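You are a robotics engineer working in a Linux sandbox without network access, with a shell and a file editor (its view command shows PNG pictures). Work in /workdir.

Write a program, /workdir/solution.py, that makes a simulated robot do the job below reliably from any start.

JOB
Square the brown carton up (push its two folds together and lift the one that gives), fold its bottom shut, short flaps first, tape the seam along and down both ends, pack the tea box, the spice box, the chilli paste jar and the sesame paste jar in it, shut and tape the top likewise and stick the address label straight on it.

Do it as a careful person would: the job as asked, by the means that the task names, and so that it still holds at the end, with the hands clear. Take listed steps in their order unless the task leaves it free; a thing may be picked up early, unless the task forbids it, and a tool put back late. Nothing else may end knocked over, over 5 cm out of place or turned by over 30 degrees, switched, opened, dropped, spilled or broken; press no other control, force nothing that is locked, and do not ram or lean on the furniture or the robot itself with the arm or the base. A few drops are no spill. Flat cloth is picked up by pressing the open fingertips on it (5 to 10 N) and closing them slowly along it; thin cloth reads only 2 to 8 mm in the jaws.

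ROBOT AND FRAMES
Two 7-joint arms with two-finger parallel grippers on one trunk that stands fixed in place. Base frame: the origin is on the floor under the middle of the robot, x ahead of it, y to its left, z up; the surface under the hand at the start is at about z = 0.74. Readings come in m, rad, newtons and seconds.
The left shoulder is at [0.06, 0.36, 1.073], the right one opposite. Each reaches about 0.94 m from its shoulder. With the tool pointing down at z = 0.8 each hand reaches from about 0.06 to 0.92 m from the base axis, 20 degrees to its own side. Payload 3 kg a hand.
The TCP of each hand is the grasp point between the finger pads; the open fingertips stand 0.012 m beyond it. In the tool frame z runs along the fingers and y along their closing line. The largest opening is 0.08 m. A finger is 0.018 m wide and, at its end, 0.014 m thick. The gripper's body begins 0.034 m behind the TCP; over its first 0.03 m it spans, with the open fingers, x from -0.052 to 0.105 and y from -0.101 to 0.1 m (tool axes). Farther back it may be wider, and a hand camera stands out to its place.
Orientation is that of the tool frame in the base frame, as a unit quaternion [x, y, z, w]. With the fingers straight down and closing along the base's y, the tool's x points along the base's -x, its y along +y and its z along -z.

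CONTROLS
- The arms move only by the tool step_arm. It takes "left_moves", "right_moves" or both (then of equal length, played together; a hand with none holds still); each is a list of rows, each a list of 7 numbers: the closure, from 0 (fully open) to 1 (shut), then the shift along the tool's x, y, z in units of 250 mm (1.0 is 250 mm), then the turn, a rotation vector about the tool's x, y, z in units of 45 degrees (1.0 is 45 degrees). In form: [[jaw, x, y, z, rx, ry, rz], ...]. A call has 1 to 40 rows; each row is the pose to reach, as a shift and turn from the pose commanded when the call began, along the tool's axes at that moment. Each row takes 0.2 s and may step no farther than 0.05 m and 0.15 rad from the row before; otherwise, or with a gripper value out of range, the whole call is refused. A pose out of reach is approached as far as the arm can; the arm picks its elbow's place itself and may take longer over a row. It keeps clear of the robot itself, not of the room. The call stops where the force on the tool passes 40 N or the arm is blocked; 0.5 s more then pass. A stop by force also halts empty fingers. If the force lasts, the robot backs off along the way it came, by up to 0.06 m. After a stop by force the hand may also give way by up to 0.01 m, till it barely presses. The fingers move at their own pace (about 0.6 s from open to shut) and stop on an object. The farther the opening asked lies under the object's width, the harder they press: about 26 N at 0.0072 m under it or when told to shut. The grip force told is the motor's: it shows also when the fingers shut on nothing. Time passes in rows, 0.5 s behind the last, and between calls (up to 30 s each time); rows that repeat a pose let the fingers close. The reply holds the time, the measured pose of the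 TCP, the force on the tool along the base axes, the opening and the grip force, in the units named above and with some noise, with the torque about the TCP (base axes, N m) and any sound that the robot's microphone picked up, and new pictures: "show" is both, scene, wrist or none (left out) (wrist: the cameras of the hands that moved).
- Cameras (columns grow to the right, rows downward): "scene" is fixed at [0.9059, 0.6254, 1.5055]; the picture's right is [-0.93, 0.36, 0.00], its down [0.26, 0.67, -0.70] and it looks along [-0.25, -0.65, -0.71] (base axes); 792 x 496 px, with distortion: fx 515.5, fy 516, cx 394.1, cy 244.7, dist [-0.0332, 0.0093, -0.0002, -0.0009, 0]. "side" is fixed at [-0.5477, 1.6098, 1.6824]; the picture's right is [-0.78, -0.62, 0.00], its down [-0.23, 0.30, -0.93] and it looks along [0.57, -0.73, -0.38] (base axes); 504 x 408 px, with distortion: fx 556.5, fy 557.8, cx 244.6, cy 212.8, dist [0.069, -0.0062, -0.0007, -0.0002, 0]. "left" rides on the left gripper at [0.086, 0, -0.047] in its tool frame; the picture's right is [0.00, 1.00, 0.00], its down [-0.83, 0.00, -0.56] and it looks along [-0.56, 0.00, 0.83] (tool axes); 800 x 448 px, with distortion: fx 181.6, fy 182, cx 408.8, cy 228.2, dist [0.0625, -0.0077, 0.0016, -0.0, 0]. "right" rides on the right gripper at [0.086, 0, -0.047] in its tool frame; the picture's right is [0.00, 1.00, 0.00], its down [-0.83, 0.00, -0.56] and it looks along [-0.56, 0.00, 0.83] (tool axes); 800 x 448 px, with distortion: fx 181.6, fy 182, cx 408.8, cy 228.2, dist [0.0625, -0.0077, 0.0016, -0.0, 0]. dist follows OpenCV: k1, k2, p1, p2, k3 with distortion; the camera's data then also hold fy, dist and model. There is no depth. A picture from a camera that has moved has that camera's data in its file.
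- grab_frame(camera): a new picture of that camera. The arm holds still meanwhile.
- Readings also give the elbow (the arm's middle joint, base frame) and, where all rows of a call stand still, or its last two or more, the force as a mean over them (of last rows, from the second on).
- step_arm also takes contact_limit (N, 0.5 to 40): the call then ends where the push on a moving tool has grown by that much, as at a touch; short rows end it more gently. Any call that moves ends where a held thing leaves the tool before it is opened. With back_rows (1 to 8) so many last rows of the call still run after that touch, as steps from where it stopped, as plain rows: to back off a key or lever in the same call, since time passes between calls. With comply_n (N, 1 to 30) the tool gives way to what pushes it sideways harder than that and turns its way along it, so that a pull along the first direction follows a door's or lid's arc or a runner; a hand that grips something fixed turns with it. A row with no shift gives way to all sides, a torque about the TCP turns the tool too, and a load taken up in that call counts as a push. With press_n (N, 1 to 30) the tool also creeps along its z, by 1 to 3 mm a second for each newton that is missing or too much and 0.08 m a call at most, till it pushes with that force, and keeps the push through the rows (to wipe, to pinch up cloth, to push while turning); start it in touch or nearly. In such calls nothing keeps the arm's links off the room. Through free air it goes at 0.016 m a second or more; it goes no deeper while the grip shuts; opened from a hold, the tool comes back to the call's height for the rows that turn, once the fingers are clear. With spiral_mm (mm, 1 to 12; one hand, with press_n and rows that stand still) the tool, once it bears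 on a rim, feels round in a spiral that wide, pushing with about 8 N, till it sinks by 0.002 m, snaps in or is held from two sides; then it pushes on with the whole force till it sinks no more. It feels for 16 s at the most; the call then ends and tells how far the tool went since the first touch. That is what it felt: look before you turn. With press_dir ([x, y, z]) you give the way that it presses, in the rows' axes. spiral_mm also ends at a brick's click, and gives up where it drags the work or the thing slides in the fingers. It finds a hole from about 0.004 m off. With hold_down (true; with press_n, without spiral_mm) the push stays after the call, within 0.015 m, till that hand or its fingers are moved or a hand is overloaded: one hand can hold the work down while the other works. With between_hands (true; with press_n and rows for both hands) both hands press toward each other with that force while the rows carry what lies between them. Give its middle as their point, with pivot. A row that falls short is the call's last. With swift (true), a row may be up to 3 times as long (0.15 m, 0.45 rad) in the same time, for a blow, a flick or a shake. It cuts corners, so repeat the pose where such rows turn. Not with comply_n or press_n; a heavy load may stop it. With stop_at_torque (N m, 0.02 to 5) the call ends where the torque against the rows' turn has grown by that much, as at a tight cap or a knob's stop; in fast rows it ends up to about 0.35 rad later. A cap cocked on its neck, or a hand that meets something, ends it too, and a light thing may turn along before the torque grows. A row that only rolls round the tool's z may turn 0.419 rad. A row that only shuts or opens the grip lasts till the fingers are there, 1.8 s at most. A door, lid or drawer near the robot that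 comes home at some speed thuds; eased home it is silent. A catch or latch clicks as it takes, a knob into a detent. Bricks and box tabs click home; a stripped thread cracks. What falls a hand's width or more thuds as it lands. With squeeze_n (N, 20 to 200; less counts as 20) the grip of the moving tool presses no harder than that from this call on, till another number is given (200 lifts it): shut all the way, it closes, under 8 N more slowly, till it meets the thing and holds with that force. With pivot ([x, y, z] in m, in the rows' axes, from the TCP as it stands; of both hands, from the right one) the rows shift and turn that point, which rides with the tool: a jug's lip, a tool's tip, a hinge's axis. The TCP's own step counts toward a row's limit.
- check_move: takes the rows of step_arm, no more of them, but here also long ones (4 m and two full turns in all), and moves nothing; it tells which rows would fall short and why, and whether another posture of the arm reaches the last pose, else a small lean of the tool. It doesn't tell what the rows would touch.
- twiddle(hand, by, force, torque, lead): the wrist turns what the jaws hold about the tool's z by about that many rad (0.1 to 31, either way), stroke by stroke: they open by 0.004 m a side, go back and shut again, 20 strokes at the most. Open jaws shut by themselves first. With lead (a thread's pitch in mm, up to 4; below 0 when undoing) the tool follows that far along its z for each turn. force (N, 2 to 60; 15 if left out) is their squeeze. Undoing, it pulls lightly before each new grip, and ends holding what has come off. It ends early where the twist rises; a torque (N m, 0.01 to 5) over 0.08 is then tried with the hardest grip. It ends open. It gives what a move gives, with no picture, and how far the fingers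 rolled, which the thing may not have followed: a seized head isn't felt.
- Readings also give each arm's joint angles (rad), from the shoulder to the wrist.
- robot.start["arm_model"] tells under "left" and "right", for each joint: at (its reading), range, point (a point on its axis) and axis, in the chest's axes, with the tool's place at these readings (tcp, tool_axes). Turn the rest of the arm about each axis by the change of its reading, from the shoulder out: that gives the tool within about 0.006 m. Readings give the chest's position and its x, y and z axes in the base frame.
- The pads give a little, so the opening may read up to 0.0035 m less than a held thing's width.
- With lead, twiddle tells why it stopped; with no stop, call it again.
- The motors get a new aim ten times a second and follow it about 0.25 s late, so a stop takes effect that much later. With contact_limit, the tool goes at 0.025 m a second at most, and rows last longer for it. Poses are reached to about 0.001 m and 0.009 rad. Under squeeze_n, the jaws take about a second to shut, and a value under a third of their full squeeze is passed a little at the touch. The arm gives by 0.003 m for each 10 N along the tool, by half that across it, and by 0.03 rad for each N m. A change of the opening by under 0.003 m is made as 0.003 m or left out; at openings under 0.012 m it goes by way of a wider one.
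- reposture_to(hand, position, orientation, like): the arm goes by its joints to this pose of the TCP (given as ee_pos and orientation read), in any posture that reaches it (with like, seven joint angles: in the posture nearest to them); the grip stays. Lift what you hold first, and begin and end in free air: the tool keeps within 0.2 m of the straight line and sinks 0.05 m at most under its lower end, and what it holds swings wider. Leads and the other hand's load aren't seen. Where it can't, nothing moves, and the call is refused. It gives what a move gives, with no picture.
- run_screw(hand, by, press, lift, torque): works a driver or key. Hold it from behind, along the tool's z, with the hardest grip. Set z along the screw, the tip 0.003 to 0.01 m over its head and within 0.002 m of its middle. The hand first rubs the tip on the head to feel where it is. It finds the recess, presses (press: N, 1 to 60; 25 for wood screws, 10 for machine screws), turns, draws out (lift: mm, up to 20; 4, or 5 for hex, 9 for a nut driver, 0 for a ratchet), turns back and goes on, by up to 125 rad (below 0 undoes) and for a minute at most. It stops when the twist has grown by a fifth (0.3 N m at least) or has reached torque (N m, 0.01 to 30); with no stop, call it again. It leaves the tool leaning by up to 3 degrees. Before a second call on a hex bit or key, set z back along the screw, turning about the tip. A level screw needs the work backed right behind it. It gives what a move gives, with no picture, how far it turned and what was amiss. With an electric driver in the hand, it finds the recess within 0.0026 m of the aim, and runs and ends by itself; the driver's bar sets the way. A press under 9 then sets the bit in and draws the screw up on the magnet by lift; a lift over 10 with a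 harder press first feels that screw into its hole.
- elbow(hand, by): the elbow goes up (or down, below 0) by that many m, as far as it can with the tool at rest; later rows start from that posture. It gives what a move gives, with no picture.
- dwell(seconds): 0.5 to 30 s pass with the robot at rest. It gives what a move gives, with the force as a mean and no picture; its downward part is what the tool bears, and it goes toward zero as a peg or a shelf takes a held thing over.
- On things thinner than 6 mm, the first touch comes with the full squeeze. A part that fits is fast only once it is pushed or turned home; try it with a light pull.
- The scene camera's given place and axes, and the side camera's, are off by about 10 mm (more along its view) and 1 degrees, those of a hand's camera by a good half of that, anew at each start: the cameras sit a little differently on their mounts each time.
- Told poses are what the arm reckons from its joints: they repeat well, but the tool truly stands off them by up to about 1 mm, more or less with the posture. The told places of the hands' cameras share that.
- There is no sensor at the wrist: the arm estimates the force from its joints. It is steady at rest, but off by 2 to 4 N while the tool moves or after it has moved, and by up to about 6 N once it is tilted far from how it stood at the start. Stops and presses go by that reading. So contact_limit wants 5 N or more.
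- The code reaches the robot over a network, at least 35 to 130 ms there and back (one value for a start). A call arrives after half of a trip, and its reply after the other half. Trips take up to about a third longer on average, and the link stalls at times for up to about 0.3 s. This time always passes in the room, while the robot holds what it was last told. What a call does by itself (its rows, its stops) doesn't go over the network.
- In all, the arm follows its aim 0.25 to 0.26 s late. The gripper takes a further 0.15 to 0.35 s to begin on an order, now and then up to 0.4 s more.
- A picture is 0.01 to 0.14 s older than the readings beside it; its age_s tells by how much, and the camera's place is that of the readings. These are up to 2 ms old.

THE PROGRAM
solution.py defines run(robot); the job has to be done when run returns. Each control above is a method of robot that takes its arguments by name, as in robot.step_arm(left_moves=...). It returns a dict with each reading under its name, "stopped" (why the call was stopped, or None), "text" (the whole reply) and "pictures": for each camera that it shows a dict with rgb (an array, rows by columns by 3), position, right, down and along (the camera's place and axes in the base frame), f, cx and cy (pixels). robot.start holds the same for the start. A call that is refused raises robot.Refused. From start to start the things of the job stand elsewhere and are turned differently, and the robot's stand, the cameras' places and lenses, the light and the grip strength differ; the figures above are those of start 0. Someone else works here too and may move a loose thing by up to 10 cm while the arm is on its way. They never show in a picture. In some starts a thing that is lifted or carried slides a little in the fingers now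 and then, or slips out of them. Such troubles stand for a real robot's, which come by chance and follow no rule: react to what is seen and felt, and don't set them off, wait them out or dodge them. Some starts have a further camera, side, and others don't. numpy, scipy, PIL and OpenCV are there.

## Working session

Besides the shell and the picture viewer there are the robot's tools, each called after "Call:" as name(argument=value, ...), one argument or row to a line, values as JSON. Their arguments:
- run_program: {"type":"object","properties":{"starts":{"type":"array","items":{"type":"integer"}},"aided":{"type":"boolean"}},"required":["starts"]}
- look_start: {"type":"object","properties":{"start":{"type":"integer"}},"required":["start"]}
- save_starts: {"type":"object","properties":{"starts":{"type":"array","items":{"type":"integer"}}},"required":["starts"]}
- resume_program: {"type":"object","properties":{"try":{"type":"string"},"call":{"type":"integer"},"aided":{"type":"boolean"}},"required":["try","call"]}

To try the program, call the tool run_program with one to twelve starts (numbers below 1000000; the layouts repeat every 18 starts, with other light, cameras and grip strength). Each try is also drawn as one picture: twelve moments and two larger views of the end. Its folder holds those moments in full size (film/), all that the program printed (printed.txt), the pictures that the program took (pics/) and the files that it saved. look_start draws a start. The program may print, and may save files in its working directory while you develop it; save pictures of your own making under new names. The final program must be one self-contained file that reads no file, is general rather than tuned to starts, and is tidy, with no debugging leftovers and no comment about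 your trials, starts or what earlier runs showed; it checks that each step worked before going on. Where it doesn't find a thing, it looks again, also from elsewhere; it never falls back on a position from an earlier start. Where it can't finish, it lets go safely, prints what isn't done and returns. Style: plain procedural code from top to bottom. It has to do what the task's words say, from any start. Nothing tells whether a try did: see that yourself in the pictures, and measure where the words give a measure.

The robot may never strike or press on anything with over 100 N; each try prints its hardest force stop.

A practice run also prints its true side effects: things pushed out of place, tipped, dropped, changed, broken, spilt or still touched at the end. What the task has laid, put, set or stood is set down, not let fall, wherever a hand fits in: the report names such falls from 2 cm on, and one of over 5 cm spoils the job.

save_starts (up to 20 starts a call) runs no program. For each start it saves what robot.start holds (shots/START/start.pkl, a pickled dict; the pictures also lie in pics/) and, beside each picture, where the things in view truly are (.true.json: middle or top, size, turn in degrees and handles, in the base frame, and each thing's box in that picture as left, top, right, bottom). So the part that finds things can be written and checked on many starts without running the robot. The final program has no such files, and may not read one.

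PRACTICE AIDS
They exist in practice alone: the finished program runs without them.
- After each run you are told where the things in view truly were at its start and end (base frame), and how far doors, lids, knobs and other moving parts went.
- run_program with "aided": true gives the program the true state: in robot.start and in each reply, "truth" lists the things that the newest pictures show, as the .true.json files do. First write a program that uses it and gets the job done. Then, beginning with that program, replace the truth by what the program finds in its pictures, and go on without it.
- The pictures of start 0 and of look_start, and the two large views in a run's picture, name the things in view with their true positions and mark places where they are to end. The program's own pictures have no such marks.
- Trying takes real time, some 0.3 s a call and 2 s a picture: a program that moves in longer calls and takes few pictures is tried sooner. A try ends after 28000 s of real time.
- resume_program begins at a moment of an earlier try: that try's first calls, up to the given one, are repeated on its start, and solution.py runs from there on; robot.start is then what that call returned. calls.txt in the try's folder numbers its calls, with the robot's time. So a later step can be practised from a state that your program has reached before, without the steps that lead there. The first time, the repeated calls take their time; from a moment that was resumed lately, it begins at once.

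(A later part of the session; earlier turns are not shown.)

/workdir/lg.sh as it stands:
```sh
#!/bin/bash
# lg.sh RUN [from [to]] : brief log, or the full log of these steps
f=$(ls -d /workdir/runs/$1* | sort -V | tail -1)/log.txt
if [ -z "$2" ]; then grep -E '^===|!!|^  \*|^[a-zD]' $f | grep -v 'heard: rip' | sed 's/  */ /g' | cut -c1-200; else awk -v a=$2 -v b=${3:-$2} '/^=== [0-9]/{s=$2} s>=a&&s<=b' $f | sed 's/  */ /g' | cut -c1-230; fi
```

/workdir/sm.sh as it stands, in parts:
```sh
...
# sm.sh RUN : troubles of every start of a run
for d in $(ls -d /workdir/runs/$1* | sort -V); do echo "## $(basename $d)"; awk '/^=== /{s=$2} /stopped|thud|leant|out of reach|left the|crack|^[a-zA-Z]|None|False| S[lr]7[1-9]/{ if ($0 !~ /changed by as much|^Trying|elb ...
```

Call:
run_program(
  starts=[19,22,28,30],
  aided=true,
)

```text
start 19: the program ran to its end; ended at 670 s after 265 calls; force stops 0; side effects: none; picture: runs/086_start19/film.png
truly, at the start (base frame, m): brown carton middle [0.618, -0.026, 0.742], turned -105.0 degrees; tea box middle [0.678, 0.196, 0.777], turned -18.0 degrees; brown carton inside top [0.575, -0.015, 0.818], turned -105.0 degrees; spice box middle [0.817, 0.13, 0.775], turned -100.0 degrees; chilli paste jar middle [0.463, 0.158, 0.777], turned 2.0 degrees; sesame paste jar middle [0.793, -0.057, 0.773], turned -4.0 degrees; address label middle [0.855, -0.383, 0.815], turned -80.0 degrees; brown carton back top flap middle [0.666, -0.193, 0.751], turned to 0.0 degrees (shut 90.0, open 0.0); red tape gun middle [0.59, -0.48, 0.769], turned 15.0 degrees; brown carton back wall middle [0.58, -0.171, 0.751], turned to 178.0 degrees (shut 90.0, open 0.0); brown carton left bottom flap middle [0.544, 0.025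, 0.748], turned to 0.0 degrees (shut 90.0, open 0.0); brown carton right bottom flap middle [0.49, -0.179, 0.744], turned to -0.0 degrees (shut 90.0, open 0.0); brown carton back bottom flap middle [0.494, -0.148, 0.751], turned to 0.0 degrees (shut 90.0, open 0.0); brown carton front bottom flap middle [0.532, -0.003, 0.742], turned to 0.0 degrees (shut 90.0, open 0.0); brown carton left wall middle [0.626, 0.003, 0.748], turned to 2.0 degrees (shut 90.0, open 0.0); label feeder middle [0.88, -0.379, 0.777], turned -80.0 degrees
truly, at the end (base frame, m): brown carton middle [0.58, 0.014, 0.866], turned 8.0 degrees; tea box middle [0.58, 0.675, 0.777], turned -90.0 degrees; brown carton inside top [0.569, 0.09, 0.911], turned 8.0 degrees; spice box middle [0.581, 0.571, 0.775], turned -90.0 degrees; chilli paste jar middle [0.481, 0.675, 0.777], turned 6.0 degrees; sesame paste jar middle [0.479, 0.569, 0.773], turned -64.0 degrees; address label middle [0.855, -0.383, 0.815], turned -80.0 degrees; brown carton back bottom flap middle [0.569, 0.139, 0.943], turned to 47.7 degrees (shut 90.0, open 0.0); brown carton back wall middle [0.566, 0.167, 0.866], turned to 92.6 degrees (shut 90.0, open 0.0); brown carton right bottom flap middle [0.641, 0.101, 0.914], turned to 88.7 degrees (shut 90.0, open 0.0); brown carton left bottom flap middle [0.505, 0.079, 0.914], turned to 88.7 degrees (shut 90.0, open 0.0); brown carton front bottom flap middle [0.576, 0.043, 0.941], turned to 51.6 degrees (shut 90.0, open 0.0); brown carton right wall middle [0.679, 0.105, 0.866], turned to 87.4 degrees (shut 90.0, open 0.0); brown carton back top flap middle [0.566, 0.166, 0.778], turned to 0.5 degrees (shut 90.0, open 0.0); brown carton left wall middle [0.467, 0.076, 0.866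], turned to 87.4 degrees (shut 90.0, open 0.0); brown carton right top flap middle [0.679, 0.104, 0.782], turned to -0.0 degrees (shut 90.0, open 0.0)
truly, parts that move: brown carton back top flap turns from 90 (shut) to 0 (open) degrees: 0 at the start, -0.5 to 1 on the way, 0.5 at the end; brown carton back wall turns from 90 (shut) to 0 (open) degrees: 178 at the start, 45 to 178 on the way, 92.6 at the end; brown carton left bottom flap turns from 90 (shut) to 0 (open) degrees: 0 at the start, 0 to 110.4 on the way, 88.7 at the end; brown carton right bottom flap turns from 90 (shut) to 0 (open) degrees: -0 at the start, -0 to 110 on the way, 88.7 at the end; brown carton back bottom flap turns from 90 (shut) to 0 (open) degrees: 0 at the start, 0 to 90 on the way, 47.7 at the end; brown carton front bottom flap turns from 90 (shut) to 0 (open) degrees: 0 at the start, 0 to 90.4 on the way, 51.6 at the end; brown carton left wall turns from 90 (shut) to 0 (open) degrees: 2 at the start, 2 to 135 on the way, 87.4 at the end; brown carton front top flap turns from 90 (shut) to 0 (open) degrees: 0 at the start, 0 to 3.6 on the way, 0.9 at the end

start 22: the program ran to its end; ended at 113 s after 56 calls; force stops 0; side effects: none; picture: runs/086_start22/film.png
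truly, at the start (base frame, m): brown carton middle [0.642, 0.007, 0.742], turned -78.0 degrees; tea box middle [0.889, 0.156, 0.777], turned -61.0 degrees; brown carton inside top [0.599, -0.003, 0.818], turned -78.0 degrees; spice box middle [0.777, 0.207, 0.775], turned -36.0 degrees; chilli paste jar middle [0.675, 0.218, 0.777], turned -146.0 degrees; sesame paste jar middle [0.57, 0.171, 0.773], turned 110.0 degrees; address label middle [0.929, -0.334, 0.815], turned -91.0 degrees; brown carton back bottom flap middle [0.588, -0.159, 0.751], turned to 0.0 degrees (shut 90.0, open 0.0); brown carton back wall middle [0.675, -0.14, 0.751], turned to 178.0 degrees (shut 90.0, open 0.0); brown carton front bottom flap middle [0.556, -0.012, 0.742], turned to 0.0 degrees (shut 90.0, open 0.0); brown carton left bottom flap middle [0.553, 0.018, 0.748], turned to 0.0 degrees (shut 90.0, open 0.0); brown carton back top flap middle [0.761, -0.121, 0.751], turned to 0.0 degrees (shut 90.0, open 0.0); brown carton left wall middle [0.636, 0.036, 0.748], turned to 2.0 degrees (shut 90.0, open 0.0); brown carton left top flap middle [0.719, 0.054, 0.748], turned to 0.0 degrees (shut 90.0, open 0.0); red tape gun middle [0.693, -0.472, 0.769], turned 4.0 degrees; brown carton front top flap middle [0.729, 0.026, 0.742], turned to 0.0 degrees (shut 90.0, open 0.0)
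truly, at the end (base frame, m): brown carton middle [0.642, 0.007, 0.742], turned -78.0 degrees; tea box middle [0.889, 0.156, 0.777], turned -61.0 degrees; brown carton inside top [0.599, -0.003, 0.818], turned -78.0 degrees; spice box middle [0.572, 0.71, 0.775], turned -90.0 degrees; chilli paste jar middle [0.67, 0.709, 0.777], turned 122.0 degrees; sesame paste jar middle [0.671, 0.605, 0.773], turned 108.0 degrees; address label middle [0.929, -0.334, 0.815], turned -91.0 degrees; red tape gun middle [0.693, -0.472, 0.769], turned 4.0 degrees; brown carton right bottom flap middle [0.598, -0.187, 0.744], turned to -0.0 degrees (shut 90.0, open 0.0); brown carton back bottom flap middle [0.588, -0.159, 0.751], turned to 0.0 degrees (shut 90.0, open 0.0); brown carton right wall middle [0.681, -0.169, 0.744], turned to 2.0 degrees (shut 90.0, open 0.0); brown carton back wall middle [0.675, -0.14, 0.751], turned to 178.0 degrees (shut 90.0, open 0.0)
truly, parts that move: brown carton back bottom flap turns from 90 (shut) to 0 (open) degrees: 0 at the start, 0 to 0 on the way, 0 at the end; brown carton back wall turns from 90 (shut) to 0 (open) degrees: 178 at the start, 178 to 178 on the way, 178 at the end; brown carton front bottom flap turns from 90 (shut) to 0 (open) degrees: 0 at the start, 0 to 0 on the way, 0 at the end; brown carton left bottom flap turns from 90 (shut) to 0 (open) degrees: 0 at the start, 0 to 0 on the way, 0 at the end; brown carton back top flap turns from 90 (shut) to 0 (open) degrees: 0 at the start, 0 to 0 on the way, 0 at the end; brown carton left wall turns from 90 (shut) to 0 (open) degrees: 2 at the start, 2 to 2 on the way, 2 at the end; brown carton left top flap turns from 90 (shut) to 0 (open) degrees: 0 at the start, 0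 to 0 on the way, 0 at the end; brown carton front top flap turns from 90 (shut) to 0 (open) degrees: 0 at the start, 0 to 0 on the way, 0 at the end

start 28: the program ran to its end; ended at 676 s after 289 calls; force stops 0; side effects: none; picture: runs/086_start28/film.png
truly, at the start (base frame, m): brown carton middle [0.534, 0.059, 0.742], turned -58.0 degrees; tea box middle [0.759, 0.347, 0.777], turned -4.0 degrees; brown carton inside top [0.496, 0.036, 0.818], turned -58.0 degrees; spice box middle [0.699, 0.123, 0.775], turned -81.0 degrees; chilli paste jar middle [0.493, 0.322, 0.777], turned -18.0 degrees; sesame paste jar middle [0.67, 0.245, 0.773], turned 37.0 degrees; address label middle [0.882, -0.262, 0.815], turned -89.0 degrees; brown carton back bottom flap middle [0.539, -0.115, 0.751], turned to 0.0 degrees (shut 90.0, open 0.0); brown carton back wall middle [0.614, -0.067, 0.751], turned to 178.0 degrees (shut 90.0, open 0.0); brown carton front bottom flap middle [0.459, 0.012, 0.742], turned to 0.0 degrees (shut 90.0, open 0.0); brown carton left bottom flap middle [0.446, 0.04, 0.748], turned to 0.0 degrees (shut 90.0, open 0.0); brown carton left wall middle [0.518, 0.085, 0.748], turned to 2.0 degrees (shut 90.0, open 0.0); brown carton back top flap middle [0.689, -0.02, 0.751], turned to 0.0 degrees (shut 90.0, open 0.0); brown carton left top flap middle [0.59, 0.13, 0.748], turned to 0.0 degrees (shut 90.0, open 0.0); brown carton front top flap middle [0.609, 0.107, 0.742], turned to 0.0 degrees (shut 90.0, open 0.0); red tape gun middle [0.603, -0.403, 0.769], turned 22.0 degrees
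truly, at the end (base frame, m): brown carton middle [0.568, 0.017, 0.866], turned 1.0 degrees; tea box middle [0.578, 0.756, 0.777], turned -90.0 degrees; brown carton inside top [0.567, 0.093, 0.911], turned 1.0 degrees; spice box middle [0.48, 0.679, 0.775], turned -90.0 degrees; chilli paste jar middle [0.48, 0.783, 0.777], turned -14.0 degrees; sesame paste jar middle [0.581, 0.679, 0.773], turned 43.0 degrees; address label middle [0.882, -0.262, 0.815], turned -89.0 degrees; brown carton back bottom flap middle [0.572, 0.142, 0.943], turned to 47.8 degrees (shut 90.0, open 0.0); brown carton back wall middle [0.572, 0.17, 0.866], turned to 92.3 degrees (shut 90.0, open 0.0); brown carton left bottom flap middle [0.501, 0.091, 0.914], turned to 88.7 degrees (shut 90.0, open 0.0); brown carton right bottom flap middle [0.639, 0.096, 0.914], turned to 88.6 degrees (shut 90.0, open 0.0); brown carton front bottom flap middle [0.568, 0.047, 0.941], turned to 51.8 degrees (shut 90.0, open 0.0); brown carton left wall middle [0.463, 0.092, 0.866], turned to 87.7 degrees (shut 90.0, open 0.0); brown carton back top flap middle [0.572, 0.17, 0.778], turned to -0.1 degrees (shut 90.0, open 0.0); brown carton left top flap middle [0.463, 0.092, 0.782], turned to -0.0 degrees (shut 90.0, open 0.0); brown carton right top flap middle [0.677, 0.095, 0.782], turned to -0.0 degrees (shut 90.0, open 0.0)
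truly, parts that move: brown carton back bottom flap turns from 90 (shut) to 0 (open) degrees: 0 at the start, 0 to 90.1 on the way, 47.8 at the end; brown carton back wall turns from 90 (shut) to 0 (open) degrees: 178 at the start, 45 to 178 on the way, 92.3 at the end; brown carton front bottom flap turns from 90 (shut) to 0 (open) degrees: 0 at the start, 0 to 90.4 on the way, 51.8 at the end; brown carton left bottom flap turns from 90 (shut) to 0 (open) degrees: 0 at the start, 0 to 110.2 on the way, 88.7 at the end; brown carton left wall turns from 90 (shut) to 0 (open) degrees: 2 at the start, 2 to 135 on the way, 87.7 at the end; brown carton back top flap turns from 90 (shut) to 0 (open) degrees: 0 at the start, -0.8 to 0.5 on the way, -0.1 at the end; brown carton left top flap turns from 90 (shut) to 0 (open) degrees: 0 at the start, 0 to 0 on the way, -0 at the end; brown carton front top flap turns from 90 (shut) to 0 (open) degrees: 0 at the start, 0 to 1.9 on the way, 1.1 at the end

start 30: the program ran to its end; ended at 735 s after 307 calls; force stops 0; side effects: none; picture: runs/086_start30/film.png
truly, at the start (base frame, m): brown carton middle [0.464, -0.088, 0.742], turned -70.0 degrees; tea box middle [0.616, 0.083, 0.777], turned 78.0 degrees; brown carton inside top [0.422, -0.103, 0.818], turned -70.0 degrees; spice box middle [0.691, 0.199, 0.775], turned 61.0 degrees; chilli paste jar middle [0.732, -0.068, 0.777], turned 37.0 degrees; sesame paste jar middle [0.539, 0.223, 0.773], turned -160.0 degrees; address label middle [0.799, -0.436, 0.815], turned -84.0 degrees; brown carton back wall middle [0.516, -0.228, 0.751], turned to 178.0 degrees (shut 90.0, open 0.0); brown carton back top flap middle [0.599, -0.197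, 0.751], turned to 0.0 degrees (shut 90.0, open 0.0); brown carton back bottom flap middle [0.433, -0.259, 0.751], turned to 0.0 degrees (shut 90.0, open 0.0); red tape gun middle [0.552, -0.502, 0.769], turned 18.0 degrees; brown carton front top flap middle [0.547, -0.057, 0.742], turned to 0.0 degrees (shut 90.0, open 0.0); brown carton left wall middle [0.453, -0.06, 0.748], turned to 2.0 degrees (shut 90.0, open 0.0); brown carton left top flap middle [0.533, -0.03, 0.748], turned to 0.0 degrees (shut 90.0, open 0.0); brown carton front bottom flap middle [0.38, -0.119, 0.742], turned to 0.0 degrees (shut 90.0, open 0.0); label feeder middle [0.825, -0.433, 0.777], turned -84.0 degrees
truly, at the end (base frame, m): brown carton middle [0.579, -0.047, 0.866], turned 0.0 degrees; tea box middle [0.58, 0.571, 0.777], turned 90.0 degrees; brown carton inside top [0.579, 0.03, 0.911], turned 0.0 degrees; spice box middle [0.48, 0.677, 0.775], turned 90.0 degrees; chilli paste jar middle [0.48, 0.57, 0.777], turned 40.0 degrees; sesame paste jar middle [0.581, 0.674, 0.773], turned 111.0 degrees; address label middle [0.799, -0.436, 0.815], turned -84.0 degrees; brown carton back bottom flap middle [0.581, 0.079, 0.943], turned to 46.5 degrees (shut 90.0, open 0.0); brown carton back wall middle [0.581, 0.107, 0.866], turned to 90.6 degrees (shut 90.0, open 0.0); red tape gun middle [0.553, -0.501, 0.769], turned 18.0 degrees; brown carton front bottom flap middle [0.579, -0.017, 0.941], turned to 51.0 degrees (shut 90.0, open 0.0); brown carton left bottom flap middle [0.511, 0.03, 0.915], turned to 87.4 degrees (shut 90.0, open 0.0); brown carton right bottom flap middle [0.649, 0.029, 0.915], turned to 87.1 degrees (shut 90.0, open 0.0); brown carton left wall middle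 [0.473, 0.031, 0.866], turned to 89.4 degrees (shut 90.0, open 0.0); brown carton back top flap middle [0.581, 0.107, 0.778], turned to 0.0 degrees (shut 90.0, open 0.0); label feeder middle [0.825, -0.433, 0.777], turned -84.0 degrees
truly, parts that move: brown carton back wall turns from 90 (shut) to 0 (open) degrees: 178 at the start, 45 to 178 on the way, 90.6 at the end; brown carton back top flap turns from 90 (shut) to 0 (open) degrees: 0 at the start, -0.4 to 0.8 on the way, 0 at the end; brown carton back bottom flap turns from 90 (shut) to 0 (open) degrees: 0 at the start, 0 to 90 on the way, 46.5 at the end; brown carton front top flap turns from 90 (shut) to 0 (open) degrees: 0 at the start, 0 to 1.6 on the way, 1.3 at the end; brown carton left wall turns from 90 (shut) to 0 (open) degrees: 2 at the start, 2 to 135 on the way, 89.4 at the end; brown carton left top flap turns from 90 (shut) to 0 (open) degrees: 0 at the start, 0 to 0 on the way, 0 at the end; brown carton front bottom flap turns from 90 (shut) to 0 (open) degrees: 0 at the start, 0 to 90.3 on the way, 51 at the end; brown carton left bottom flap turns from 90 (shut) to 0 (open) degrees: 0 at the start, 0 to 111 on the way, 87.4 at the end
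```

```bash
cd /workdir && cat > dl.sh <<'E'
#!/bin/bash
for d in $(ls -d /workdir/runs/$1* | sort -V); do echo; echo "## $(basename $d)"
./lg.sh $(basename $d) | sed -n '/^=== 8/,$p' | grep -v '!!rol\|^===\|^gun in\|dropped\|^Trying' | sed 's/stopped in row//; s/; the comm.*//; s/ t [0-9]* b:.*//; s/ sk[-0-9.]* [-0-9\/]* / /; s/; rol.*//; s/ q-\?[0-9][^ ]* el[^ ]*//g; s/ |C.*//' | awk '{k=$0; sub(/.*true/,"",k)} /true/&&!/None|False/{if(last[$2]!=k)printf "%s%s%s;", substr($2,1,1), ($2=="gun"?int($5):""), k; last[$2]=k; next} /None|False/{printf " no-%s;",$2; next} /^failed/{if(++f>2)exit} {printf "\n%s > ", substr($0,1,150)}'; done
E
./dl.sh 086
```

```text
## 086_start19
g0 590,-480,769 y15 t0 ;
DROP inspect_gun 0.28 610,-160,958 > c 551,119,911 y14;g1 542,-6,767 y6 t176 ;g0 596,-184,769 y0 t0 ;g0 591,-478,769 y15 t0 ;c 539,144,911 y13;c 578,29,911 y0;
DROP inspect_gun 0.25 606,-165,957 > c 554,143,911 y31;g1 544,-9,767 y14 t176 ;g1 544,-6,767 y14 t174 ;g1 544,-6,767 y13 t175 ;g0 595,-183,769 y0 t0 ;g0 590,-477,769 y15 t0 ;c 542,157,911 y23;c 542,157,911 y-1;c 578,30,911 y0;
DROP roll_tape 0.73 596,-178,953 > c 569,90,911 y8;g1 653,-22,767 y9 t176 ;
failed drag_gun:1495 < pick_gun:1611 < retrieve_gun:1783 < step:2023 RuntimeError: the tape gun lies out of reach > 
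failed drag_gun:1495 < pick_gun:1611 < retrieve_gun:1783 < step:2023 RuntimeError: the tape gun lies out of reach > 
## 086_start22

## 086_start28
g0 603,-403,769 y22 t0 ;
DROP roll_tape 0.16 463,-120,961 > 
[113] r:569,-435,783 e1,-0,14 F1,-1,-3 w22 !! 3 (right hand): the force on the tool changed by as much as was asked > g0 623,-394,769 y21 t0 ;c 579,29,911 y0;
DROP inspect_gun 0.56 682,-122,971 > g0 658,-383,769 y23 t0 ;g0 625,-393,769 y22 t0 ;
DROP inspect_gun 0.2 617,-172,954 > c 578,90,911 y16;g1 578,-35,767 y9 t176 ;g0 614,-184,769 y0 t0 ;
[207] r:585,-408,848 e-1,13,-0 F-1,-0,1 w0 !! 7 (right hand): the held thing left the tool > g0 596,-349,769 y30 t0 ;g0 626,-393,769 y22 t0 ;c 566,114,911 y15;c 577,30,911 y0;
DROP inspect_gun 0.75 754,-85,995 > c 567,93,911 y1;g1 650,-24,769 y-160 t0 ; no-gun; no-gun; no-gun;
failed drag_gun:1495 < pick_gun:1611 < retrieve_gun:1783 < step:2023 RuntimeError: the tape gun lies out of reach > 
failed drag_gun:1495 < pick_gun:1611 < retrieve_gun:1783 < step:2023 RuntimeError: the tape gun lies out of reach > 
## 086_start30
g0 552,-502,769 y18 t0 ;
DROP roll_tape 0.52 561,-153,961 > c 570,110,911 y-6;g0 544,-93,769 y-17 t0 ;g0 553,-502,769 y17 t0 ;c 578,30,911 y0;
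DROP roll_tape 0.44 570,-139,964 > g0 602,-209,769 y8 t0 ;
DROP roll_tape 0.29 585,-119,969 > 
[179] l:581,274,1060 e-1,-66,0 F-1,0,-1 w80 r:585,-119,1008 e-0,-0,-81 F-4,-4,-4 w22 !! 3 (right hand): the held thing left the tool > 
[187] r:517,-532,781 e1,-0,12 F-3,-1,5 w22 !! 3 (right hand): the force on the tool changed by as much as was asked > g0 605,-487,769 y18 t0 ;g0 553,-502,769 y18 t0 ;
DROP roll_tape 0.71 540,-178,954 > g0 498,-138,769 y-25 t0 ;g0 546,-180,769 y0 t0 ;
DROP inspect_gun 0.44 576,-133,965 > c 522,172,911 y0;g1 534,-6,767 y23 t176 ;g0 544,-182,769 y0 t0 ;g0 553,-501,769 y18 t0 ;c 518,175,911 y0;c 579,30,911 y0;
```

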